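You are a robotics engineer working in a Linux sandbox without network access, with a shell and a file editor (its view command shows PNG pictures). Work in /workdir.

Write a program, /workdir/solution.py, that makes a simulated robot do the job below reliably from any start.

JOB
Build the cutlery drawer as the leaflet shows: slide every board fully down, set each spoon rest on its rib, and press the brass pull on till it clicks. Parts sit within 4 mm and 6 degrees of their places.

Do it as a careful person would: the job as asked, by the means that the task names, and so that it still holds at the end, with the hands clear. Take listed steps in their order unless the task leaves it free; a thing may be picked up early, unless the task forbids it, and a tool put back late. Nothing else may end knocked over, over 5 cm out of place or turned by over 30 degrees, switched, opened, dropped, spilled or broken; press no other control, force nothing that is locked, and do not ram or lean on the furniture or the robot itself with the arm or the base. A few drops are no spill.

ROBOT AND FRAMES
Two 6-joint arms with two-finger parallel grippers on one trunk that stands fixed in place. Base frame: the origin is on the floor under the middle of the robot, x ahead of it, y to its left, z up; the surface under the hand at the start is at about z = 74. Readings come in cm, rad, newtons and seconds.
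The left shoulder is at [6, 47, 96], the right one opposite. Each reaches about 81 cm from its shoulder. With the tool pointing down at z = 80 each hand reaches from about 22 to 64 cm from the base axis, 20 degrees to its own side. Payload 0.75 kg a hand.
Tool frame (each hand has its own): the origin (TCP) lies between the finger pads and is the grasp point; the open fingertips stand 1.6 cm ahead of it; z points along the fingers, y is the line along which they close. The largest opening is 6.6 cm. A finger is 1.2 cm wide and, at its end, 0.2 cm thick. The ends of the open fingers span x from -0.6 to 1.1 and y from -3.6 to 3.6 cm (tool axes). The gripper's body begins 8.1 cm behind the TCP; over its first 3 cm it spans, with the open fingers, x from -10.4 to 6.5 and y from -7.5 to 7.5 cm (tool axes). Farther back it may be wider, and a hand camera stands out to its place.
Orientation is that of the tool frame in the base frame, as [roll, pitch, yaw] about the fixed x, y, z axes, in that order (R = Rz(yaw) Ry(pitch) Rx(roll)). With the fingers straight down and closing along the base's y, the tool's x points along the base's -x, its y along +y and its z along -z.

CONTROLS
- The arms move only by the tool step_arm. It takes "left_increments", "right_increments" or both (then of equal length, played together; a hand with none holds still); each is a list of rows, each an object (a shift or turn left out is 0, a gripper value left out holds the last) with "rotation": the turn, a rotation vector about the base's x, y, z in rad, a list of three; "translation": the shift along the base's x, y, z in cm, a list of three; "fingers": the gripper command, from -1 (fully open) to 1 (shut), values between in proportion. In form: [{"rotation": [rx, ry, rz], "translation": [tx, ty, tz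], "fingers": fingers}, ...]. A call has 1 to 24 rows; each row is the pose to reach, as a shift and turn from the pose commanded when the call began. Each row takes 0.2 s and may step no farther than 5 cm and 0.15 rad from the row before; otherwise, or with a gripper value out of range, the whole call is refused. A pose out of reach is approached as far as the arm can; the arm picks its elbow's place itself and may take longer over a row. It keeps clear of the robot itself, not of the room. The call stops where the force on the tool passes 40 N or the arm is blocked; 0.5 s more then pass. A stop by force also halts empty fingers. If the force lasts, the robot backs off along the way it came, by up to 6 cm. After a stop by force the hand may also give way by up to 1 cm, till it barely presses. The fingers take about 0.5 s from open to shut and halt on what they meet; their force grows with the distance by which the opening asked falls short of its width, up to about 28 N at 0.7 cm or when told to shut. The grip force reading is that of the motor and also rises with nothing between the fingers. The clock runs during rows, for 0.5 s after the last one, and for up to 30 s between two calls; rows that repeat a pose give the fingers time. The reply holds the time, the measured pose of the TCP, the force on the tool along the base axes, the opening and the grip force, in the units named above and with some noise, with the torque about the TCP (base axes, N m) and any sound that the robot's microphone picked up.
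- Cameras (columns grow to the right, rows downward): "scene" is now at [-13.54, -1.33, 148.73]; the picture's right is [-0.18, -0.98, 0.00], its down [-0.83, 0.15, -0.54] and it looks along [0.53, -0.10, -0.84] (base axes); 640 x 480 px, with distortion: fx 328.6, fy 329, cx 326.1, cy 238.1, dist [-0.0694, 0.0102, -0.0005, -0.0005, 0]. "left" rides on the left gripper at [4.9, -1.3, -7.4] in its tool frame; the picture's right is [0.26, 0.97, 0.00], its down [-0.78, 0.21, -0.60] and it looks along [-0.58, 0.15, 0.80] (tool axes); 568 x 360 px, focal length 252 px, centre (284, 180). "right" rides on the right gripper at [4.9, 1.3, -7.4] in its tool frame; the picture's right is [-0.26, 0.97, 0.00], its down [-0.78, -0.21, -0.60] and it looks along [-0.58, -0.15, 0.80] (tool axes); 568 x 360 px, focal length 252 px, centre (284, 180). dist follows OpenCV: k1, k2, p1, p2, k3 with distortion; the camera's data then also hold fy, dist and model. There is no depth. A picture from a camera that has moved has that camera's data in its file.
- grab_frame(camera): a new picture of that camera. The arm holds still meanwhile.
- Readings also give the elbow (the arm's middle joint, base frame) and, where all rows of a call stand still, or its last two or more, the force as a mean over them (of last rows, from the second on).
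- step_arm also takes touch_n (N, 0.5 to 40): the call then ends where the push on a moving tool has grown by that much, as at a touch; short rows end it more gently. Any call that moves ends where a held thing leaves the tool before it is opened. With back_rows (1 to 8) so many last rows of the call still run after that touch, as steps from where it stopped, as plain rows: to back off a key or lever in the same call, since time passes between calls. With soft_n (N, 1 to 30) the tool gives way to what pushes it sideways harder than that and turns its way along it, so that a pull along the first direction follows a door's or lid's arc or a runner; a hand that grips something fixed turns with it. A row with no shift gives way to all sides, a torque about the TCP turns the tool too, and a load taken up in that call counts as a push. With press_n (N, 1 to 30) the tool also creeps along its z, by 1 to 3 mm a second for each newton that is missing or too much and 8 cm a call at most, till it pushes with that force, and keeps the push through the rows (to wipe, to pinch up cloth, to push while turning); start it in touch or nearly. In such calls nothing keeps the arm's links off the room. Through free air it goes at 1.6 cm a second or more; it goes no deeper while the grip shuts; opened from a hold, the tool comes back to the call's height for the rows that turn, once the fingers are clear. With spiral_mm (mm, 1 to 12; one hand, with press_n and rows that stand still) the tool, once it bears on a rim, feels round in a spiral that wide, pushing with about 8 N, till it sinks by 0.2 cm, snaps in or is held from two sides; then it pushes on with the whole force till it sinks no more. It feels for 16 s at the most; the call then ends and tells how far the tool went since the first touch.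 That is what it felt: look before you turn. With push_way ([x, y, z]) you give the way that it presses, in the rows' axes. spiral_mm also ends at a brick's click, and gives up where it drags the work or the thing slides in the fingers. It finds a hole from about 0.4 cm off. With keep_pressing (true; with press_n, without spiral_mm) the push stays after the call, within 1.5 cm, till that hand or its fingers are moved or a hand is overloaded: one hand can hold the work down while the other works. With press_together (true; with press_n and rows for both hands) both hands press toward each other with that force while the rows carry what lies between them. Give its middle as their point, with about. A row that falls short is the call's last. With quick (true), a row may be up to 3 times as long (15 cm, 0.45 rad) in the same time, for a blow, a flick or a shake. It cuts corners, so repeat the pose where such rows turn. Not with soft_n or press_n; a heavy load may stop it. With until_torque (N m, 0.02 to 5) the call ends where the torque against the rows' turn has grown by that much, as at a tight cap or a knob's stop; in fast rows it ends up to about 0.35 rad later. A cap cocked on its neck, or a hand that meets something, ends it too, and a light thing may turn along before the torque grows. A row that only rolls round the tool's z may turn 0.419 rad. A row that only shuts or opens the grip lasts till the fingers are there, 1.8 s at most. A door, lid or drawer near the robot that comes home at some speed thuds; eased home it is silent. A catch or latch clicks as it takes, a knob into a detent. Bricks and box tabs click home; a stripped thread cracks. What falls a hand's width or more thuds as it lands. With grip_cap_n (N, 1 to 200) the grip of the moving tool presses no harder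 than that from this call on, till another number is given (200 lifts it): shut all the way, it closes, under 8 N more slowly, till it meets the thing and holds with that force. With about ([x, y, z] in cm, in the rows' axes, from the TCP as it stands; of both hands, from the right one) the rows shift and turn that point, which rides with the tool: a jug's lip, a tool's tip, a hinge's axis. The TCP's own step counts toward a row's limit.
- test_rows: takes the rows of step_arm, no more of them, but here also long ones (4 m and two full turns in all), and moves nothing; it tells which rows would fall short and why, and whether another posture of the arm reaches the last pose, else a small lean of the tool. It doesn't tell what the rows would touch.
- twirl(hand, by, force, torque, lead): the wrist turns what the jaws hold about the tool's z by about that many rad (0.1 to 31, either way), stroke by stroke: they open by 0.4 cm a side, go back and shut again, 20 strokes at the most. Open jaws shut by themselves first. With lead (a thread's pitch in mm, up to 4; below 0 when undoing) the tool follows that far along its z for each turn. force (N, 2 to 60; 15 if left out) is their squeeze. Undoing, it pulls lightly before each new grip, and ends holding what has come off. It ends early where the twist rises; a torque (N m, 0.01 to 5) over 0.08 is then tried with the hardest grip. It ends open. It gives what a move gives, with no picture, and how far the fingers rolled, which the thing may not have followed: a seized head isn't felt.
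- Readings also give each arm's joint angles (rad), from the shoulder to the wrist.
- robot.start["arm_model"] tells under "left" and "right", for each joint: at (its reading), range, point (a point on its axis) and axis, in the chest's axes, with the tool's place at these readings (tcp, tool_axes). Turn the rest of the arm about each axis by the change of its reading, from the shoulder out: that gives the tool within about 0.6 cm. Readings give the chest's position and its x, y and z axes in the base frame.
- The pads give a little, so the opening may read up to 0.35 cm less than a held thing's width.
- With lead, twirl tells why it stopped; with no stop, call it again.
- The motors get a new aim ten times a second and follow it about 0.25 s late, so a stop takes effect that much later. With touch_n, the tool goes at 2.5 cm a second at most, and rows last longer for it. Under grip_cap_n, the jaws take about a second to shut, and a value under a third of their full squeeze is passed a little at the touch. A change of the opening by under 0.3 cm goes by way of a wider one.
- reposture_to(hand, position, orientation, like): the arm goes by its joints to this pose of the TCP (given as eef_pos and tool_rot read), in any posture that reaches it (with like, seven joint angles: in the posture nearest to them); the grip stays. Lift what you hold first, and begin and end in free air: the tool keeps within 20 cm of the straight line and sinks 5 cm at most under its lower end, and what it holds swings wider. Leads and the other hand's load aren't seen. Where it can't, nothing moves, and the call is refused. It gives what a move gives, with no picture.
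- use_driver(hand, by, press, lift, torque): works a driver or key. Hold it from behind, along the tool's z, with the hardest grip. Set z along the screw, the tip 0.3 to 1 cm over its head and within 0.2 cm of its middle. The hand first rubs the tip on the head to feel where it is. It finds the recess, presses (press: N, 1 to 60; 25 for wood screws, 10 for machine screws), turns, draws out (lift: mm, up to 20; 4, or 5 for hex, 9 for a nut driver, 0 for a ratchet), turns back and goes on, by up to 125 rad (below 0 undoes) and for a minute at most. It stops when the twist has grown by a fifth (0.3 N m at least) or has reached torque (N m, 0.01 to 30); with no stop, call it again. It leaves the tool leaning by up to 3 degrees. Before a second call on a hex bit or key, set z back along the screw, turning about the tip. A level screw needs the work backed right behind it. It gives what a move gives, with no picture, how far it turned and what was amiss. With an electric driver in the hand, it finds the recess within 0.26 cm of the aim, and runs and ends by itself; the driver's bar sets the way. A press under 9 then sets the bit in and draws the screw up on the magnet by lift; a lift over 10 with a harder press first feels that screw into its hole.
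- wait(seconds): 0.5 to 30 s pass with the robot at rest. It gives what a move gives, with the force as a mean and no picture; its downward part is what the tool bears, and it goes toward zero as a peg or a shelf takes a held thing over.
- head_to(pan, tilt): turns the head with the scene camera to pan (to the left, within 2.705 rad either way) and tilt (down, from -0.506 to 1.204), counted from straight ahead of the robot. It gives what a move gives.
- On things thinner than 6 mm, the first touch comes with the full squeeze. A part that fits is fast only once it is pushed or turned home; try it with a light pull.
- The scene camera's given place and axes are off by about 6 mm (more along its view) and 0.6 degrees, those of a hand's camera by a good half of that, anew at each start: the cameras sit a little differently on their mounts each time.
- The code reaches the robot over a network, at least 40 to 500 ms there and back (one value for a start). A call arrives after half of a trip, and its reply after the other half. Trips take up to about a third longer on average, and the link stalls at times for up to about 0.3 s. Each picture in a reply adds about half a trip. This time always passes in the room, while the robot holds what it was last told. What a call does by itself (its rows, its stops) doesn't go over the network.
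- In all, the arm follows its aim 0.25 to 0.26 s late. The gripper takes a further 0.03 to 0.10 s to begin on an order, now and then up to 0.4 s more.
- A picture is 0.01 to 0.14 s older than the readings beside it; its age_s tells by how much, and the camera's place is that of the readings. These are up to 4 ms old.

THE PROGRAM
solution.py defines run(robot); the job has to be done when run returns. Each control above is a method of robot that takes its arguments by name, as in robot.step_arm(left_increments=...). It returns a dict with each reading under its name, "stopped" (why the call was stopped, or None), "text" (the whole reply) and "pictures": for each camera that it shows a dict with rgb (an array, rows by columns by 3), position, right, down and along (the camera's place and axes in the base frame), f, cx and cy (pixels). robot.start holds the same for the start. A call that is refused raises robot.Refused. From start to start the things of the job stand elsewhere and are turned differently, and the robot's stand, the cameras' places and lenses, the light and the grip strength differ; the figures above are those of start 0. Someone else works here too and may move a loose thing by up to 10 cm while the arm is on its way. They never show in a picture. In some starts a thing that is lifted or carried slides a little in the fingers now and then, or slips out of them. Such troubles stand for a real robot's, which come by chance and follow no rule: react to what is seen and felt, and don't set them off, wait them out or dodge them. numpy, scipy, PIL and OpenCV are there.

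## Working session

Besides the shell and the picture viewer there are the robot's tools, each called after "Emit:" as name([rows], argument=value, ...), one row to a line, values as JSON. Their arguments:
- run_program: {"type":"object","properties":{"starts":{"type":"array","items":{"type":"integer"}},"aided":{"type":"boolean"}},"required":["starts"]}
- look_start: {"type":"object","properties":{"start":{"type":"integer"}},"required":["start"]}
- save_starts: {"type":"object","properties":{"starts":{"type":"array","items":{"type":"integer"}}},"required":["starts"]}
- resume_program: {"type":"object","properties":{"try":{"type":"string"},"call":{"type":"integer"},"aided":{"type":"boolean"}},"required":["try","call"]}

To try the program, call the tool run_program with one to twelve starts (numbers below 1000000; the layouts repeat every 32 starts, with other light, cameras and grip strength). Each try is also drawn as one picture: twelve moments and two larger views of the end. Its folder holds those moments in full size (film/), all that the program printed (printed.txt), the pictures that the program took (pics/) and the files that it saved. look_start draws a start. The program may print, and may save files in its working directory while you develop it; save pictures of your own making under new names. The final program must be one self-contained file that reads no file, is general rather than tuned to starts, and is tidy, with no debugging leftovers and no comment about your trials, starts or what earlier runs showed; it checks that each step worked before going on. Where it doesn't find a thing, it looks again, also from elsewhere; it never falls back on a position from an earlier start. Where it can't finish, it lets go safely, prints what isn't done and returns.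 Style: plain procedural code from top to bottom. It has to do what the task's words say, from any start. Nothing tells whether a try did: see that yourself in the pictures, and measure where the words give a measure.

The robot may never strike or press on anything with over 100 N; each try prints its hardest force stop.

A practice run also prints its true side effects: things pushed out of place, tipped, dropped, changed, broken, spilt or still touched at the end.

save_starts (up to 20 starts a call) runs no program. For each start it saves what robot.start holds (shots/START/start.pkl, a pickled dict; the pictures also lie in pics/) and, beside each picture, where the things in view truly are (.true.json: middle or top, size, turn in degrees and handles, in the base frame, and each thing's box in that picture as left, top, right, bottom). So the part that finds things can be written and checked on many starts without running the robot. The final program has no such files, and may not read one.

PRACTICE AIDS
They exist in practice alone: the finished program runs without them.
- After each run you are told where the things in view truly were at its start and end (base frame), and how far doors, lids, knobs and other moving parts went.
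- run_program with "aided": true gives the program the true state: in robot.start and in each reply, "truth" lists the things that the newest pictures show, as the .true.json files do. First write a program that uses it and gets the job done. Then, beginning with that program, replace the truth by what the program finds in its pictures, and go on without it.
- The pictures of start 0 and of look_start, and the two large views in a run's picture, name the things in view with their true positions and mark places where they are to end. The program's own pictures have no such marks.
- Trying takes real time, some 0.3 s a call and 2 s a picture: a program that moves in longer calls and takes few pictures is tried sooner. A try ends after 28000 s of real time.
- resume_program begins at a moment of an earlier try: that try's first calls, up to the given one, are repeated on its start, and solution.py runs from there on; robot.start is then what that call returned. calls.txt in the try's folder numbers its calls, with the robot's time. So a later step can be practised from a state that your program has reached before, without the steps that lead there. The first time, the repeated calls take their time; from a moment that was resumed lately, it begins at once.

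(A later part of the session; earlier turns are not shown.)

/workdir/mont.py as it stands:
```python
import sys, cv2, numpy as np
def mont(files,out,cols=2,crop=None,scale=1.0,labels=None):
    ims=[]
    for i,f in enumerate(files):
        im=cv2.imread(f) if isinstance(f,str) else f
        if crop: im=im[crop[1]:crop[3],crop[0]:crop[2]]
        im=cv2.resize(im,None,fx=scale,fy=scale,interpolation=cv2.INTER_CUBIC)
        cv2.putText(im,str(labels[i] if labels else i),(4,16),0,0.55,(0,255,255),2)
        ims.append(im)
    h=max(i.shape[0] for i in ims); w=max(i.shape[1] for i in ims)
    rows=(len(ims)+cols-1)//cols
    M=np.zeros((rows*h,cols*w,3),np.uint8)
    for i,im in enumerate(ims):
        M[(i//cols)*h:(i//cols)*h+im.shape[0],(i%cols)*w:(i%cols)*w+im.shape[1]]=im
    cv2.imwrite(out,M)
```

View /workdir/v/m0.png

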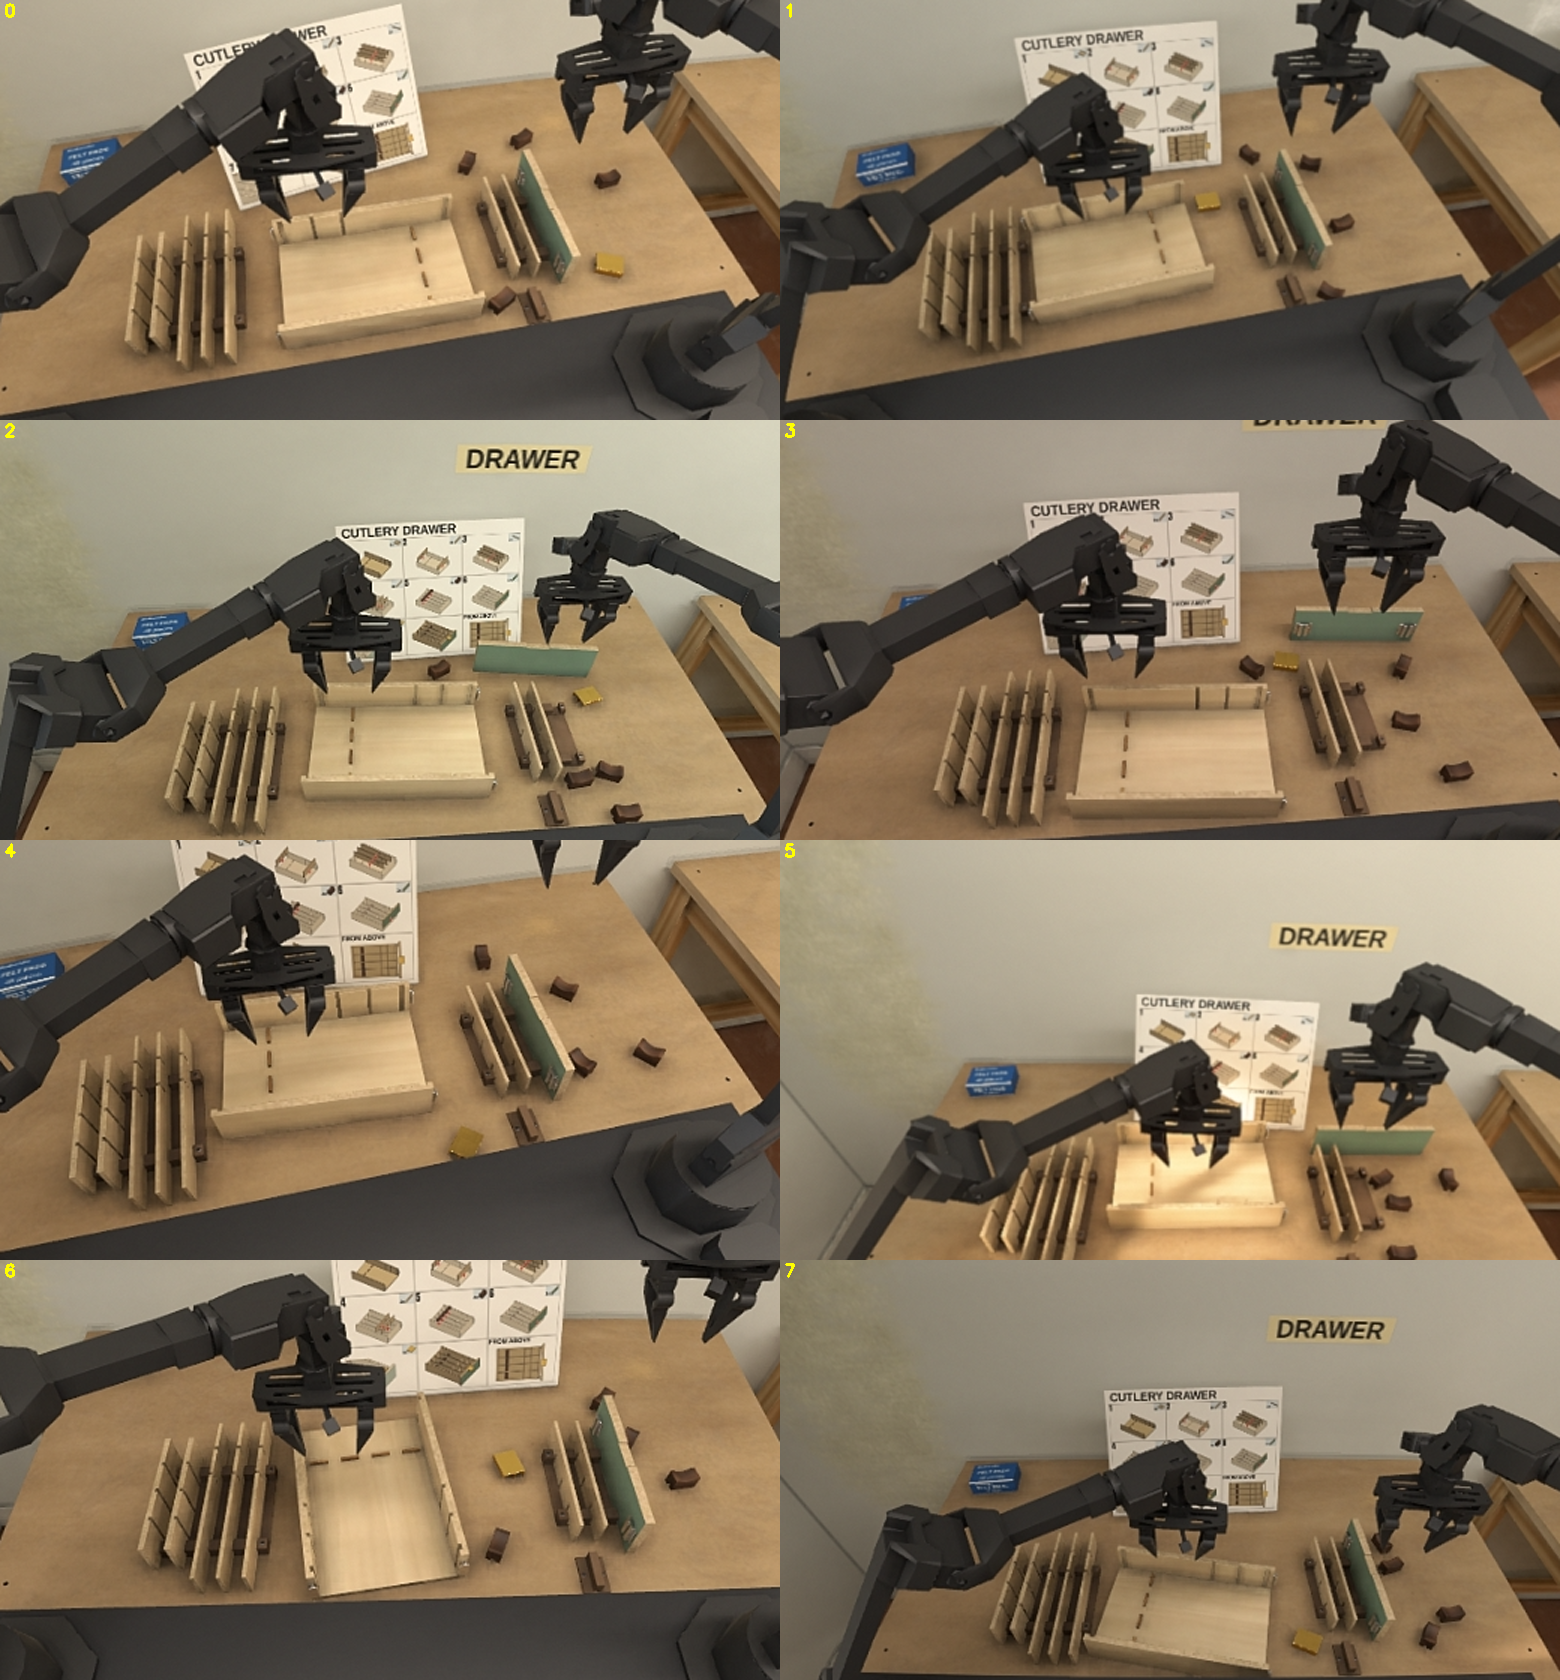

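View /workdir/v/m1.png

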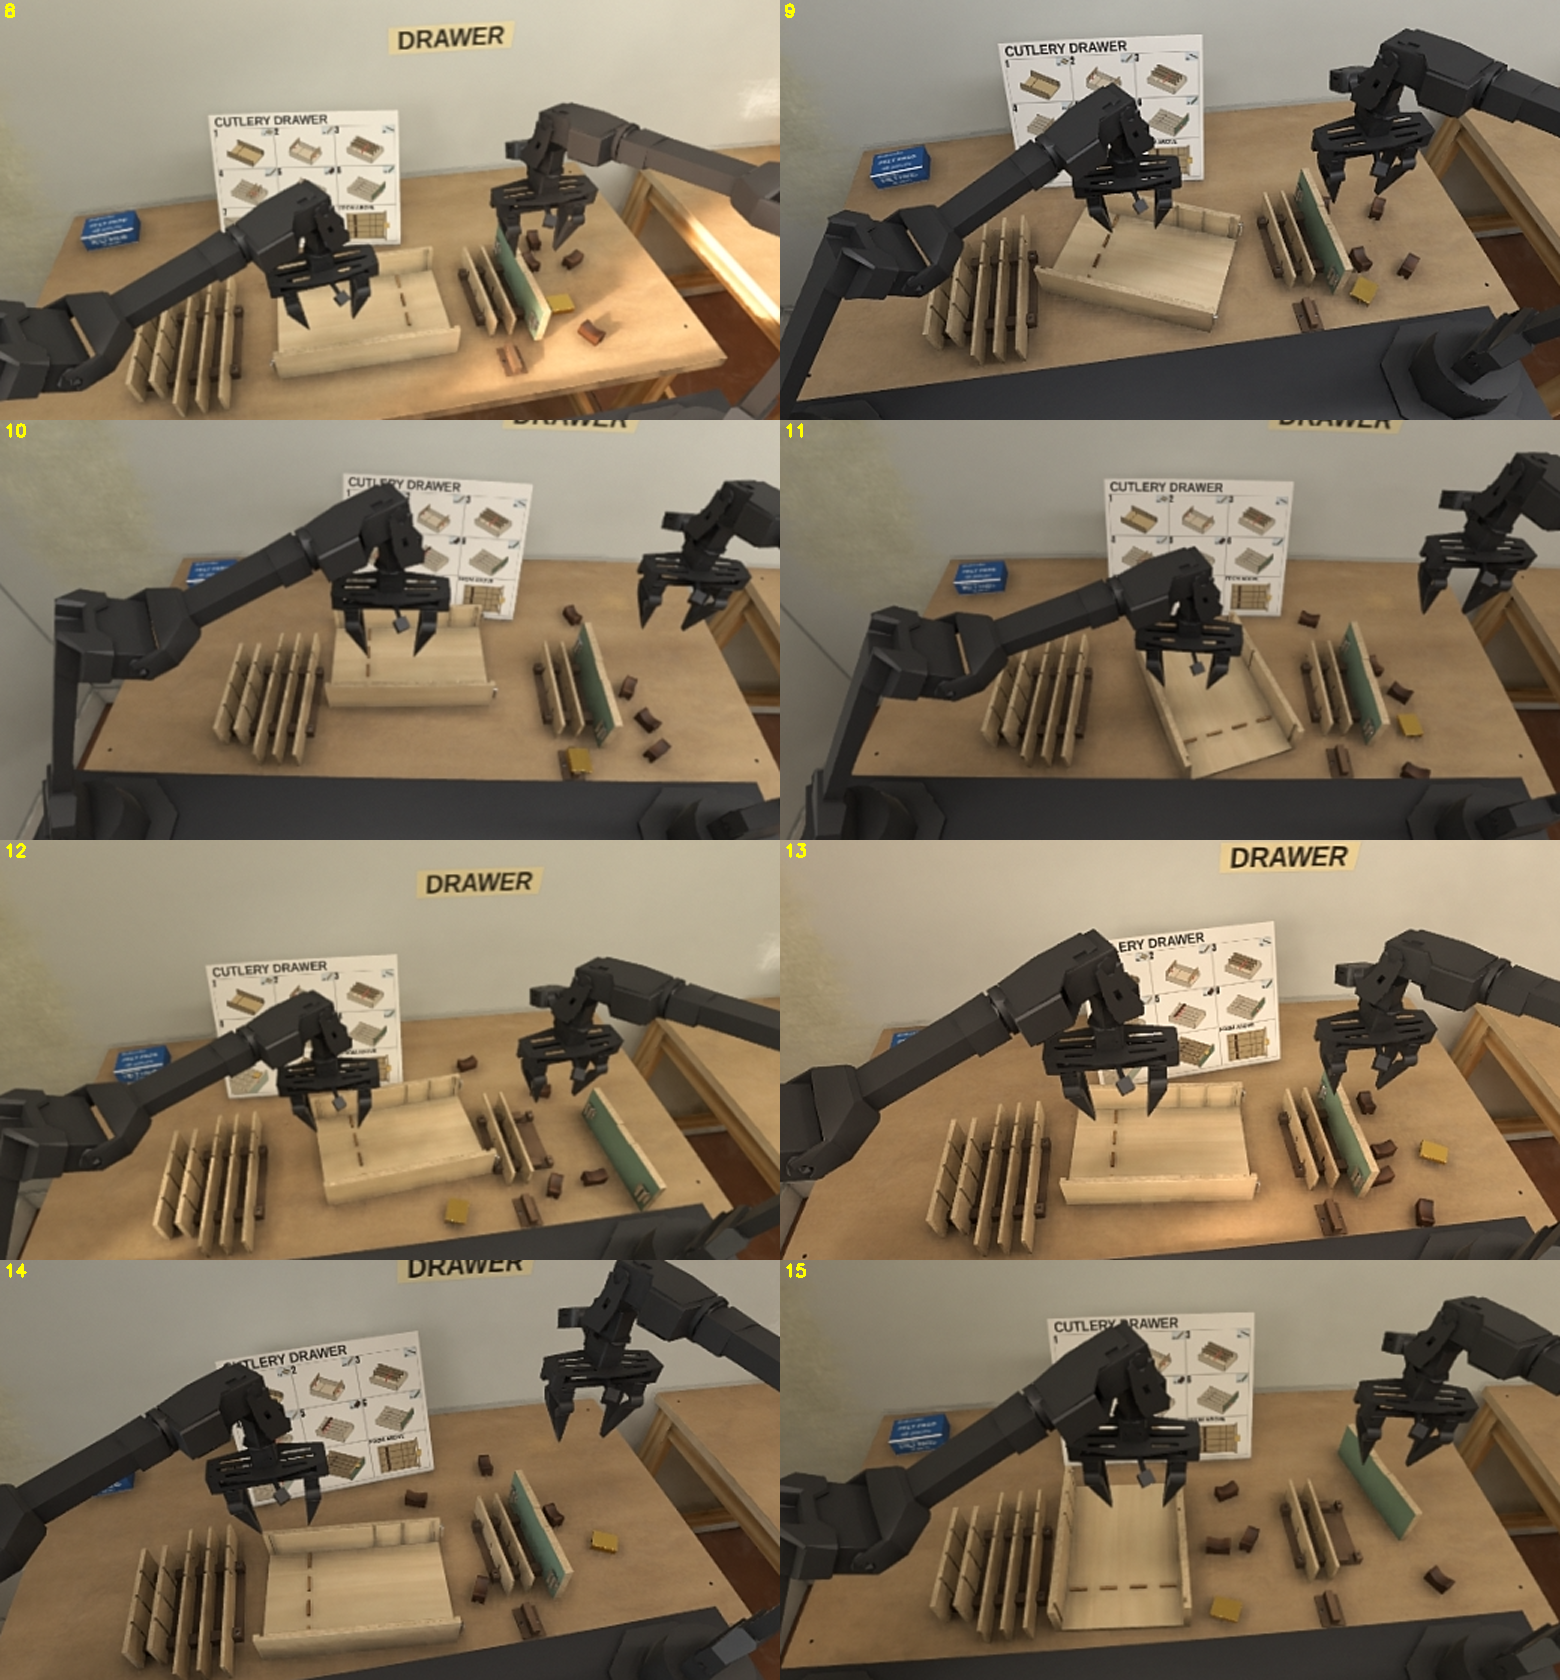

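View /workdir/v/m2.png

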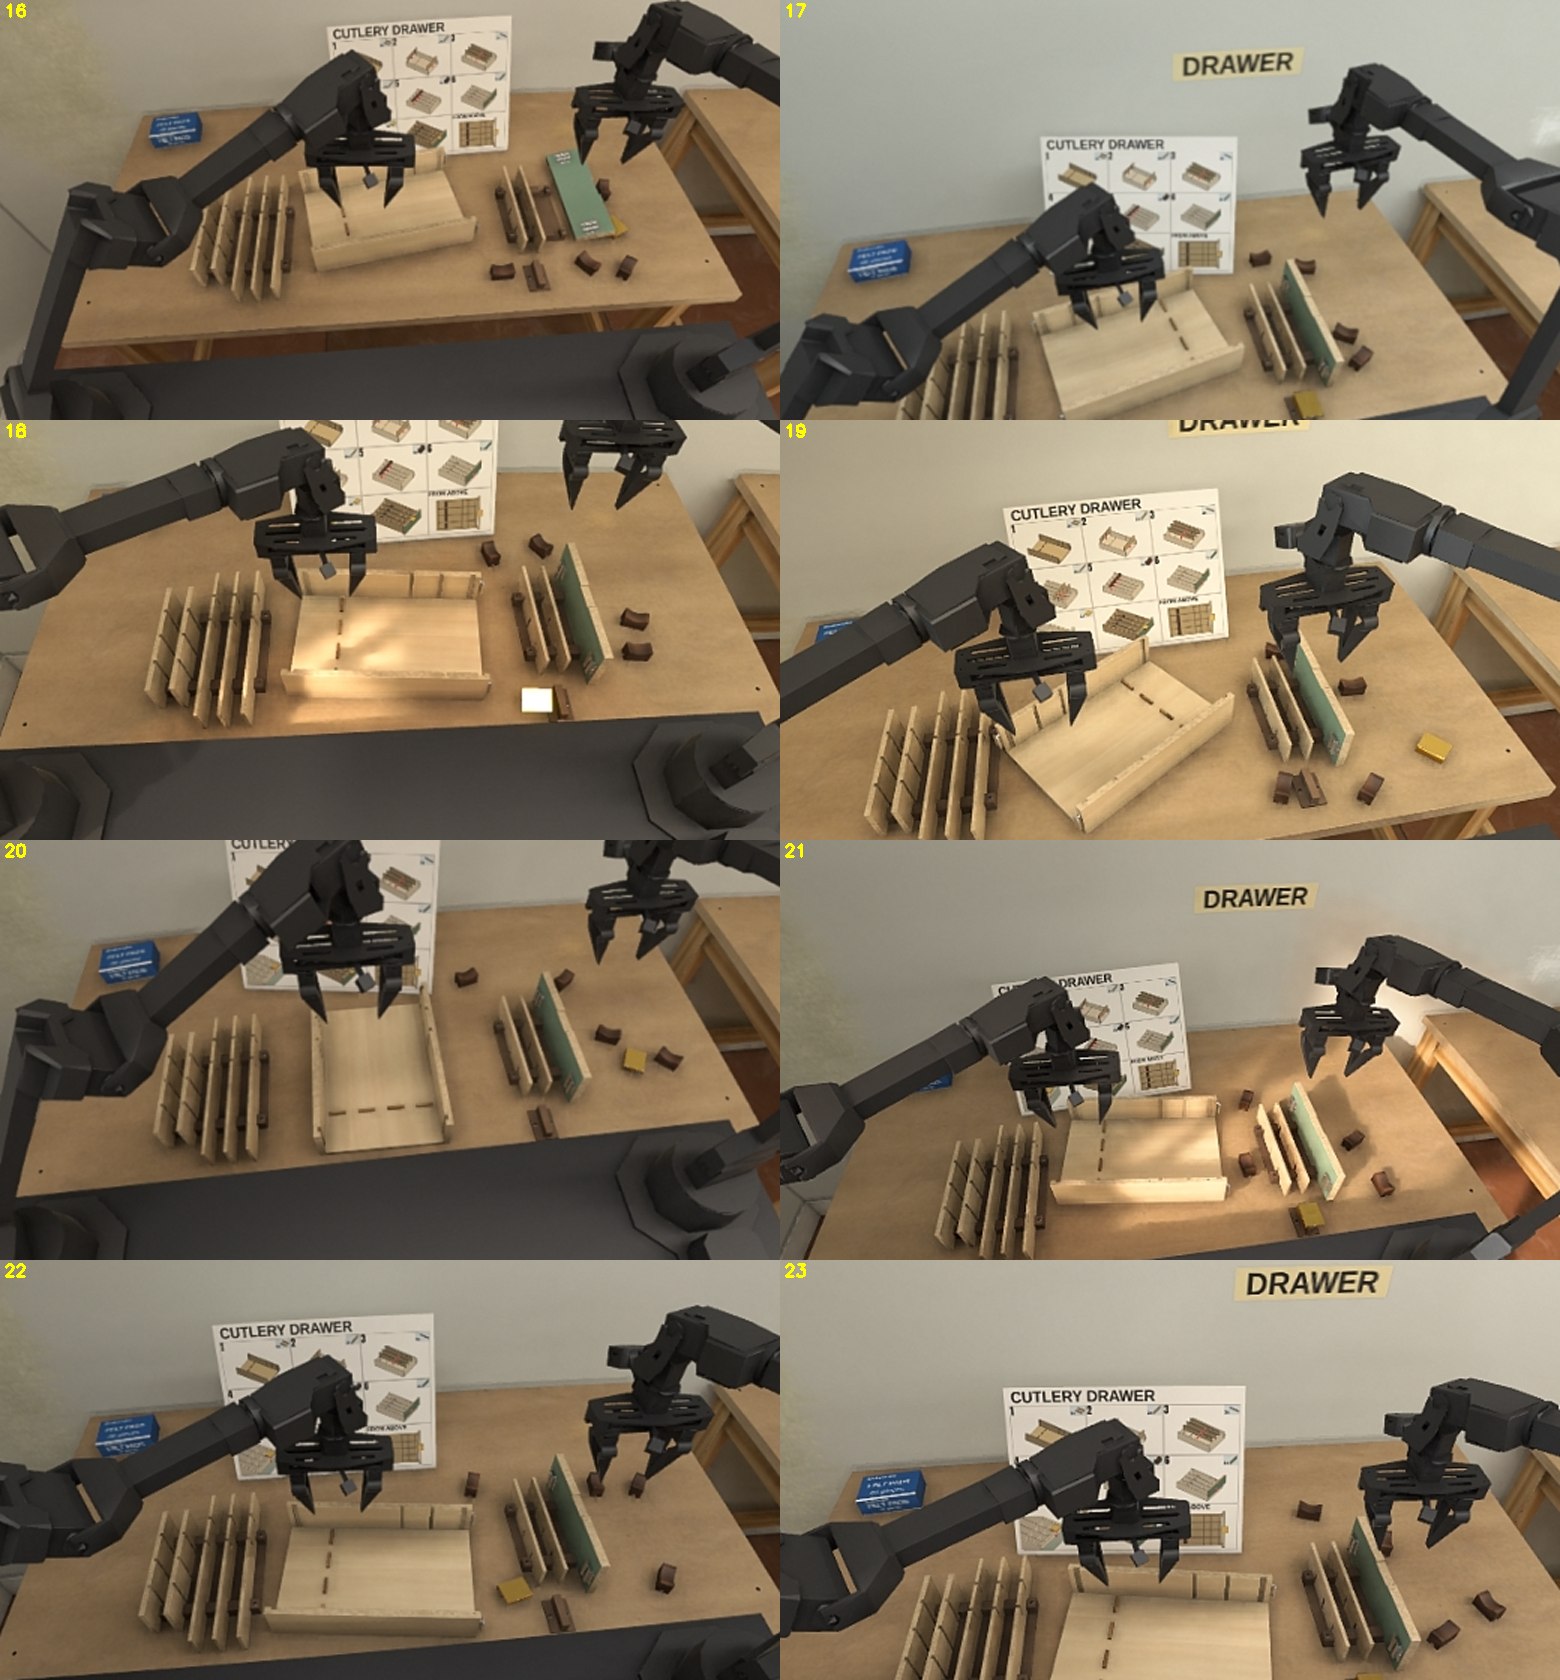

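View /workdir/v/m3.png

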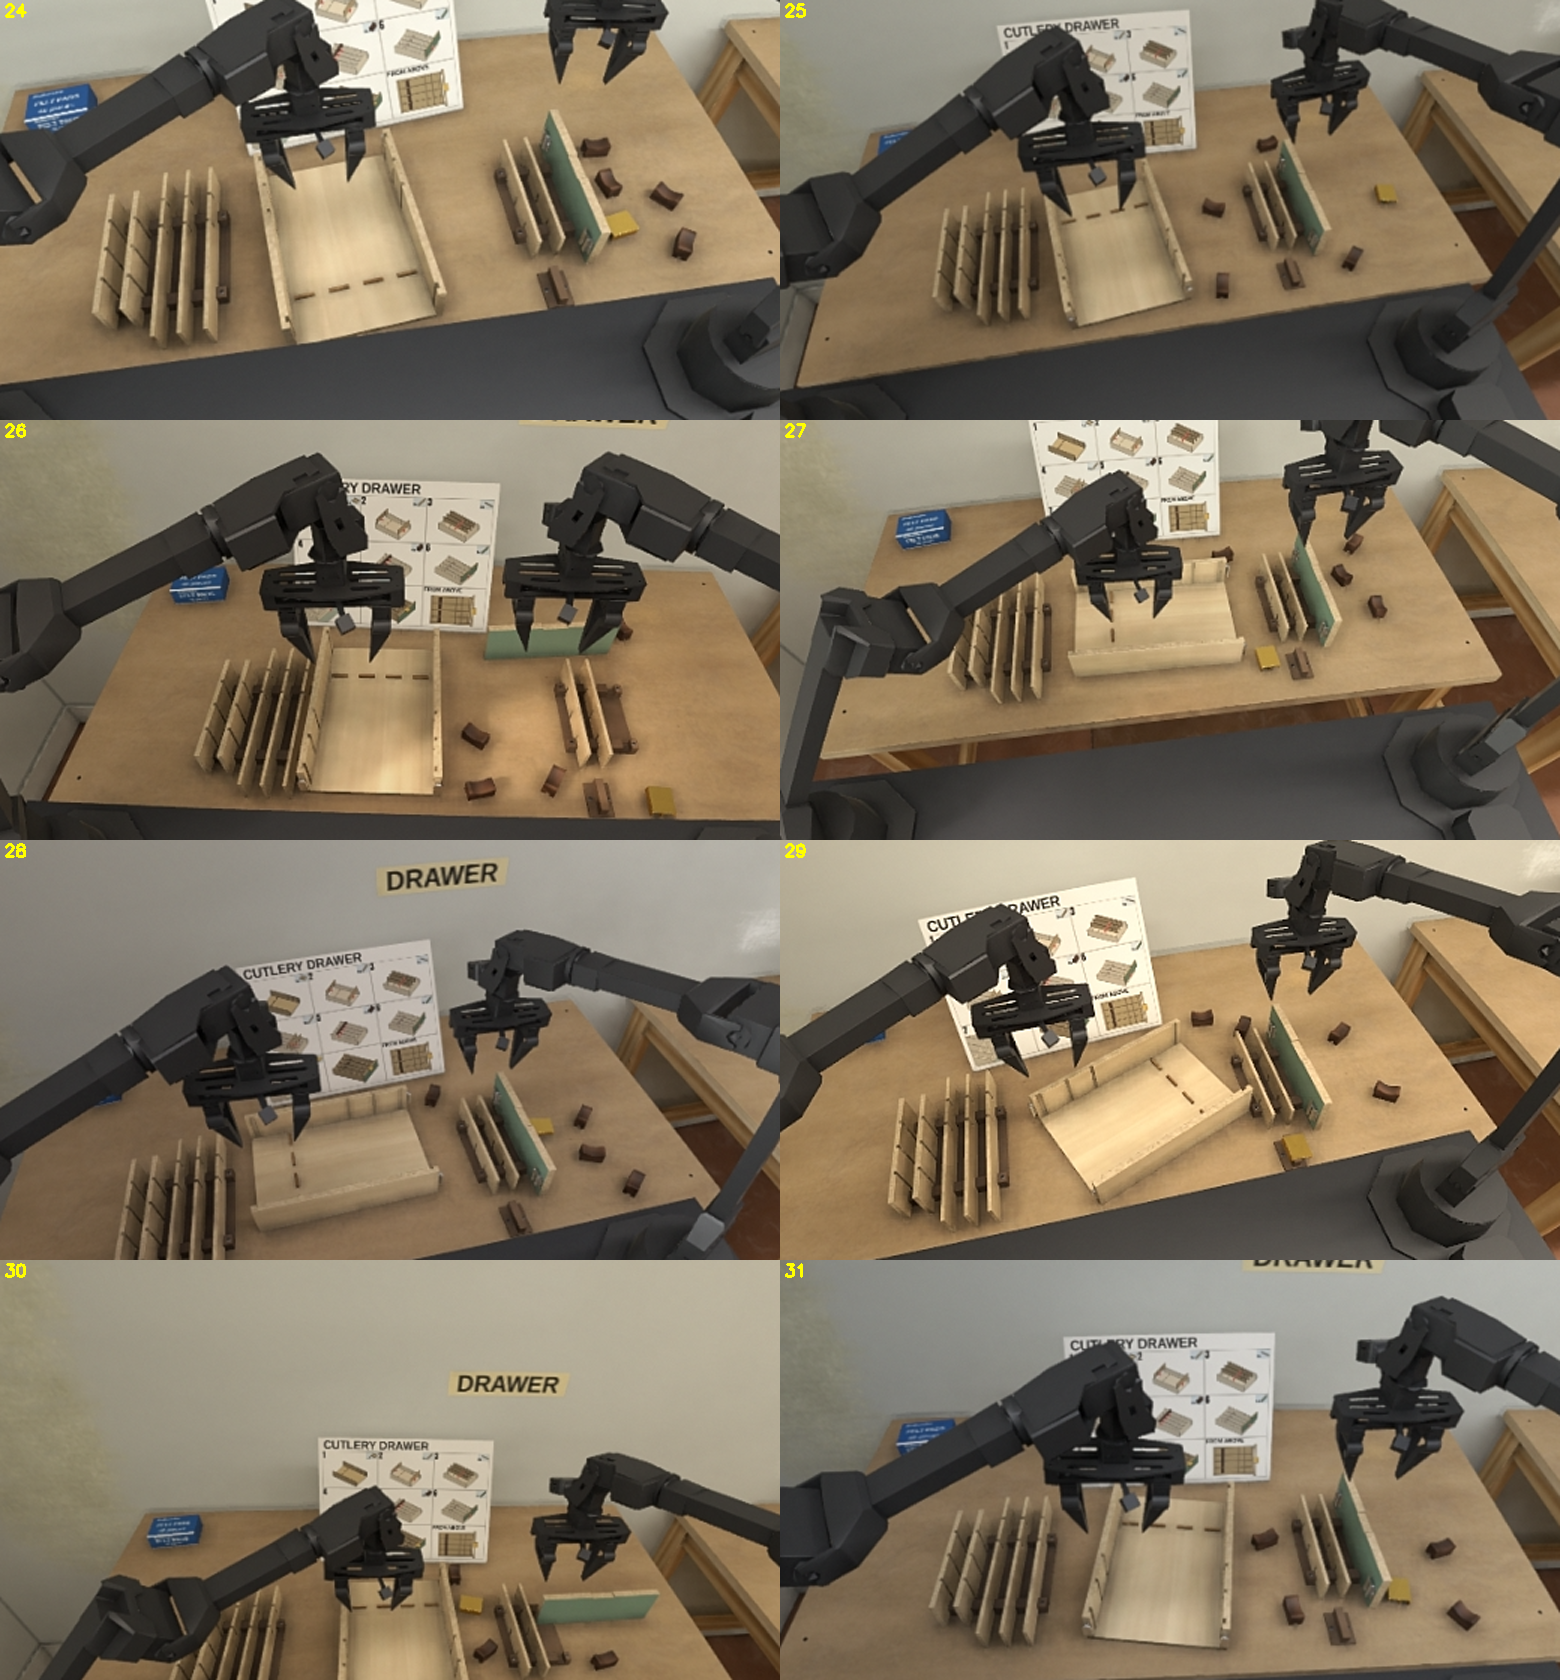

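```bash
cd /workdir; cat > solution.py <<'E'
import numpy as np, pickle, os, time, sys
from scipy.spatial.transform import Rotation as Rot
def rpy(r): return Rot.from_euler('xyz',r).as_matrix()
def look_pose(hand,cam,target,up):
    # tool pose for which the camera is at cam and looks at target
    s=1 if hand=='left' else -1
    Rc=np.array([[0.26*s,0.97,0],[-0.78,0.21*s,-0.6],[-0.58,0.15*s,0.8]]).T
    Rc=Rot.from_matrix(Rc).as_matrix()
    pc=np.array([4.9,-1.3*s,-7.4])
    z=np.array(target,float)-cam; z/=np.linalg.norm(z)
    x=np.cross(-np.array(up,float),z); x/=np.linalg.norm(x)
    W=np.array([x,np.cross(z,x),z]).T
    R=W@Rc.T
    return np.array(cam)-R@pc,R
def run(robot):
    print(os.getcwd(), os.listdir('.'), os.path.exists('/workdir/mont.py'), [a for a in dir(robot) if not a.startswith('_')])
    cmd={h:(np.array(robot.start[h+'_eef_pos']),rpy(robot.start[h+'_tool_rot'])) for h in ('left','right')}
    def go(h,p,R,f=None):
        p0,R0=cmd[h]; d=np.array(p)-p0; w=Rot.from_matrix(R@R0.T).as_rotvec()
        n=int(max(2,np.ceil(np.linalg.norm(d)/3),np.ceil(np.linalg.norm(w)/0.12)))
        rows=[dict(translation=list(d*(i+1)/n),rotation=list(w*(i+1)/n)) for i in range(n)][:24]
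        if f is not None:
            for r in rows: r['fingers']=f
        t=time.time()
        print('TEST',robot.test_rows(**{h+'_increments':rows})['text'])
        r=robot.step_arm(**{h+'_increments':rows})
        cmd[h]=(np.array(p),R)
        print(h,np.round(p,2),np.round(Rot.from_matrix(R).as_euler('xyz'),3),'dt',time.time()-t,list(r['pictures']),list(r));print(r['text'])
        return r
    def snap(c):
        t=time.time(); r=robot.grab_frame(camera=c); print('snap',time.time()-t,r['text'][:300])
    for cam,tg in [([48,4,104],[73,2,92]),([50,-4,102],[73,-14,90]),([50,-4,98],[70,-14,82]),([50,4,98],[70,2,82])]:
        p,R=look_pose('left',cam,np.array(tg)+[0,0,7],[0,0,-1])
        go('left',p,R); snap('left')
E
```

```text
(no output)
```

Emit:
run_program(starts=[1], aided=true)

```text
start 1: the program ran to its end; ended at 7 s after 12 calls; force stops 0; side effects: none; picture: runs/004_start1/film.png
truly, at the start (base frame, cm): drawer shell middle [40.8, 1.0, 77.5], turned 92.0 degrees; grooved end board middle [39.5, 36.5, 77.6], turned -90.0 degrees; grooved end board middle [39.5, 32.5, 77.6], turned -90.0 degrees; long divider middle [39.5, 28.5, 77.0], turned 0.0 degrees; long divider middle [39.5, 24.7, 77.0], turned 0.0 degrees; long divider middle [39.5, 20.9, 77.0], turned 0.0 degrees; cross divider middle [42.5, -30.0, 77.0], turned -90.0 degrees; cross divider middle [42.5, -33.8, 77.0], turned -90.0 degrees; spoon rest middle [63.7, -34.6, 75.3], turned 120.0 degrees; spoon rest middle [57.9, -48.1, 75.3], turned 152.0 degrees; spoon rest middle [23.0, -39.0, 75.3], turned -40.0 degrees; spoon rest middle [39.0, -48.1, 75.3], turned -171.0 degrees; drawer front middle [42.5, -38.5, 78.8], turned -90.0 degrees;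 edge pull middle [51.3, -21.2, 74.8], turned -1.0 degrees; drawer leaflet middle [73.7, -7.1, 87.3], turned -94.0 degrees
truly, at the end (base frame, cm): drawer shell middle [40.8, 1.0, 77.5], turned 92.0 degrees; grooved end board middle [39.5, 36.5, 77.6], turned -90.0 degrees; grooved end board middle [39.5, 32.5, 77.6], turned -90.0 degrees; long divider middle [39.5, 28.5, 77.0], turned 0.0 degrees; long divider middle [39.5, 24.7, 77.0], turned 0.0 degrees; long divider middle [39.5, 20.9, 77.0], turned 0.0 degrees; cross divider middle [42.5, -30.0, 77.0], turned -90.0 degrees; cross divider middle [42.5, -33.8, 77.0], turned -90.0 degrees; spoon rest middle [63.7, -34.6, 75.3], turned 120.0 degrees; spoon rest middle [57.9, -48.1, 75.3], turned 152.0 degrees; spoon rest middle [23.0, -39.0, 75.3], turned -40.0 degrees; spoon rest middle [39.0, -48.1, 75.3], turned -171.0 degrees; drawer front middle [42.5, -38.5, 78.8], turned -90.0 degrees; edge pull middle [51.3, -21.2, 74.8], turned -1.0 degrees; drawer leaflet middle [73.7, -7.1, 87.3], turned -94.0 degrees
ipper_width', 'right_gripper_force', 'right_joint angles', 'right_elbow', "left joints allow a turn about the tool's z of", 'chest position', 'chest axes', 'head pan, tilt', 'truth', 'pictures']
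time_s: 4.8
left_eef_pos: [56.12, 2.66, 99.71]
left_tool_rot: [2.923, 0.63, 2.67]
left_force: [-6.0, 5.4, -0.2]
left_moment: [-0.05, -0.12, 0.08]
left_gripper_width: 6.6
left_gripper_force: 0.0
left_joint angles: [0.848, 1.019, 0.0, 0.255, -0.433, 1.367, 0.424]
left_elbow: [25.0, 25.64, 106.6]
left hand out of reach, approached as far as the arm can: row 1 (row 1: the arm is stretched; short by 0.8 cm and 0.035 rad)
right_eef_pos: [36.02, -32.35, 106.0]
right_tool_rot: [-3.131, -0.016, -3.138]
right_force: [-1.4, -1.0, -1.3]
right_moment: [0.04, 0.02, 0.05]
right_gripper_width: 6.59
right_gripper_force: 0.1
right_joint angles: [0.456, -0.072, 0.0, 1.656, -0.002, 1.578, 0.452]
right_elbow: [9.53, -45.2, 126.42]
left joints allow a turn about the tool's z of: [3.491, -2.618]
chest position: [0.01, 0.0, 96.0]
chest axes: [[1.0, 0.0, 0.0], [0.0, 1.0, 0.0], [0.0, 0.0, 1.0]]
head pan, tilt: [-0.206, 1.049]
snap 0.5958471298217773 taken
TEST every row is in reach
left [57.99  3.21 94.01] [2.996 0.49  2.746] dt 1.3043529987335205 [] ['stopped', 'text', 'time_s', 'left_eef_pos', 'left_tool_rot', 'left_force', 'left_moment', 'left_gripper_width', 'left_gripper_force', 'left_joint angles', 'left_elbow', 'right_eef_pos', 'right_tool_rot', 'right_force', 'right_moment', 'right_gripper_width', 'right_gripper_force', 'right_joint angles', 'right_elbow', "left joints allow a turn about the tool's z of", 'chest position', 'chest axes', 'head pan, tilt', 'truth', 'pictures']
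time_s: 6.4
left_eef_pos: [57.1, 13.34, 98.12]
left_tool_rot: [2.906, 0.576, 3.019]
left_force: [15.5, -14.4, 1.3]
left_moment: [-0.07, 0.04, -0.12]
left_gripper_width: 6.6
left_gripper_force: 0.0
left_joint angles: [0.747, 0.735, 0.0, 0.833, -0.55, 1.278, 0.777]
left_elbow: [23.93, 30.11, 114.33]
right_eef_pos: [36.02, -32.34, 106.01]
right_tool_rot: [-3.131, -0.016, -3.138]
right_force: [-1.2, -0.2, -0.2]
right_moment: [0.06, 0.03, 0.04]
right_gripper_width: 6.59
right_gripper_force: 0.0
right_joint angles: [0.456, -0.072, 0.0, 1.655, -0.002, 1.578, 0.452]
right_elbow: [9.53, -45.2, 126.42]
left joints allow a turn about the tool's z of: [3.84, -2.269]
chest position: [0.01, 0.0, 96.0]
chest axes: [[1.0, 0.0, 0.0], [0.0, 1.0, 0.0], [0.0, 0.0, 1.0]]
head pan, tilt: [-0.206, 1.049]
snap 0.7030050754547119 taken
```

```bash
cd /workdir; ls runs/004_start1 runs/004_start1/pics; grep -v "^right_\|^chest\|^head" runs/004_start1/printed.txt | cut -c1-300 | head -60; cat runs/004_start1/calls.txt | cut -c1-200; python3 -c "
from mont import *
import glob
f=sorted(glob.glob('runs/004_start1/pics/*left.png'))[1:]
print(f)
mont(f,'v/a.png',2,None,1.4)"
```

```text
runs/004_start1:
calls.txt
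film
film.png
pics
printed.txt
solution.py

runs/004_start1/pics:
000_left.json
000_left.png
000_right.json
000_right.png
000_scene.json
000_scene.png
003_left.json
003_left.png
006_left.json
006_left.png
009_left.json
009_left.png
013_left.json
013_left.png
/workdir/runs/004_start1 ['.link', 'solution.py', 'printed.txt', 'pics'] True ['Refused', 'start']
TEST every row is in reach
left [ 56.69   3.32 101.89] [2.911 0.703 2.717] dt 1.6155095100402832 [] ['stopped', 'text', 'time_s', 'left_eef_pos', 'left_tool_rot', 'left_force', 'left_moment', 'left_gripper_width', 'left_gripper_force', 'left_joint angles', 'left_elbow', 'right_eef_pos', 'right_tool_rot', 'right_force', 'right
time_s: 2.3
left_eef_pos: [56.56, 3.15, 101.74]
left_tool_rot: [2.929, 0.684, 2.714]
left_force: [-7.2, 8.7, -0.8]
left_moment: [-0.09, 0.19, 0.06]
left_gripper_width: 6.6
left_gripper_force: 0.0
left_joint angles: [0.848, 0.974, 0.0, 0.295, -0.475, 1.339, 0.478]
left_elbow: [24.72, 25.67, 107.92]
left joints allow a turn about the tool's z of: [3.491, -2.618]
snap 0.5849747657775879 taken
TEST left hand would fall short: row 1, 2, 3, 4 (row 1: the arm is stretched; short by 2.5 cm and 0.07 rad; no clear posture reaches the last pose from here)
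left [58.   -7.47 99.89] [2.911 0.703 2.387] dt 0.7606587409973145 [] ['stopped', 'text', 'time_s', 'left_eef_pos', 'left_tool_rot', 'left_force', 'left_moment', 'left_gripper_width', 'left_gripper_force', 'left_joint angles', 'left_elbow', 'left hand out of reach, approached as far as the arm can',
time_s: 3.6
left_eef_pos: [56.72, 2.88, 101.68]
left_tool_rot: [2.922, 0.689, 2.694]
left_force: [-4.9, 4.4, 1.3]
left_moment: [-0.12, -0.14, 0.05]
left_gripper_width: 6.6
left_gripper_force: 0.1
left_joint angles: [0.848, 1.005, 0.0, 0.236, -0.469, 1.353, 0.452]
left_elbow: [24.71, 25.44, 107.11]
left hand out of reach, approached as far as the arm can: row 1 (row 1: the arm is stretched; short by 2.3 cm and 0.07 rad)
left joints allow a turn about the tool's z of: [3.491, -2.618]
snap 0.5570938587188721 taken
TEST left hand would fall short: row 1, 2 (row 1: the arm is stretched; short by 0.9 cm and 0.035 rad; no clear posture reaches the last pose from here; it does with the tool turned by [-0.192, -0.471, -0.087] rad about the base axes)
left [57.32 -7.65 94.32] [2.984 0.526 2.375] dt 0.6899638175964355 [] ['stopped', 'text', 'time_s', 'left_eef_pos', 'left_tool_rot', 'left_force', 'left_moment', 'left_gripper_width', 'left_gripper_force', 'left_joint angles', 'left_elbow', 'left hand out of reach, approached as far as the arm can',
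time_s: 4.8
left_eef_pos: [56.12, 2.66, 99.71]
left_tool_rot: [2.923, 0.63, 2.67]
left_force: [-6.0, 5.4, -0.2]
left_moment: [-0.05, -0.12, 0.08]
left_gripper_width: 6.6
left_gripper_force: 0.0
left_joint angles: [0.848, 1.019, 0.0, 0.255, -0.433, 1.367, 0.424]
left_elbow: [25.0, 25.64, 106.6]
left hand out of reach, approached as far as the arm can: row 1 (row 1: the arm is stretched; short by 0.8 cm and 0.035 rad)
left joints allow a turn about the tool's z of: [3.491, -2.618]
snap 0.5958471298217773 taken
TEST every row is in reach
left [57.99  3.21 94.01] [2.996 0.49  2.746] dt 1.3043529987335205 [] ['stopped', 'text', 'time_s', 'left_eef_pos', 'left_tool_rot', 'left_force', 'left_moment', 'left_gripper_width', 'left_gripper_force', 'left_joint angles', 'left_elbow', 'right_eef_pos', 'right_tool_rot', 'right_force', 'right_mo
time_s: 6.4
left_eef_pos: [57.1, 13.34, 98.12]
left_tool_rot: [2.906, 0.576, 3.019]
left_force: [15.5, -14.4, 1.3]
left_moment: [-0.07, 0.04, -0.12]
left_gripper_width: 6.6
left_gripper_force: 0.0
left_joint angles: [0.747, 0.735, 0.0, 0.833, -0.55, 1.278, 0.777]
left_elbow: [23.93, 30.11, 114.33]
left joints allow a turn about the tool's z of: [3.84, -2.269]
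snap 0.7030050754547119 taken
1 0.1 s test_rows
2 2.3 s step_arm
3 2.4 s grab_frame
4 2.6 s test_rows
5 3.6 s step_arm
6 3.7 s grab_frame
7 3.9 s test_rows
8 4.8 s step_arm
9 4.9 s grab_frame
10 5.0 s test_rows
11 6.4 s step_arm
12 6.5 s grab_frame
['runs/004_start1/pics/003_left.png', 'runs/004_start1/pics/006_left.png', 'runs/004_start1/pics/009_left.png', 'runs/004_start1/pics/013_left.png']
```

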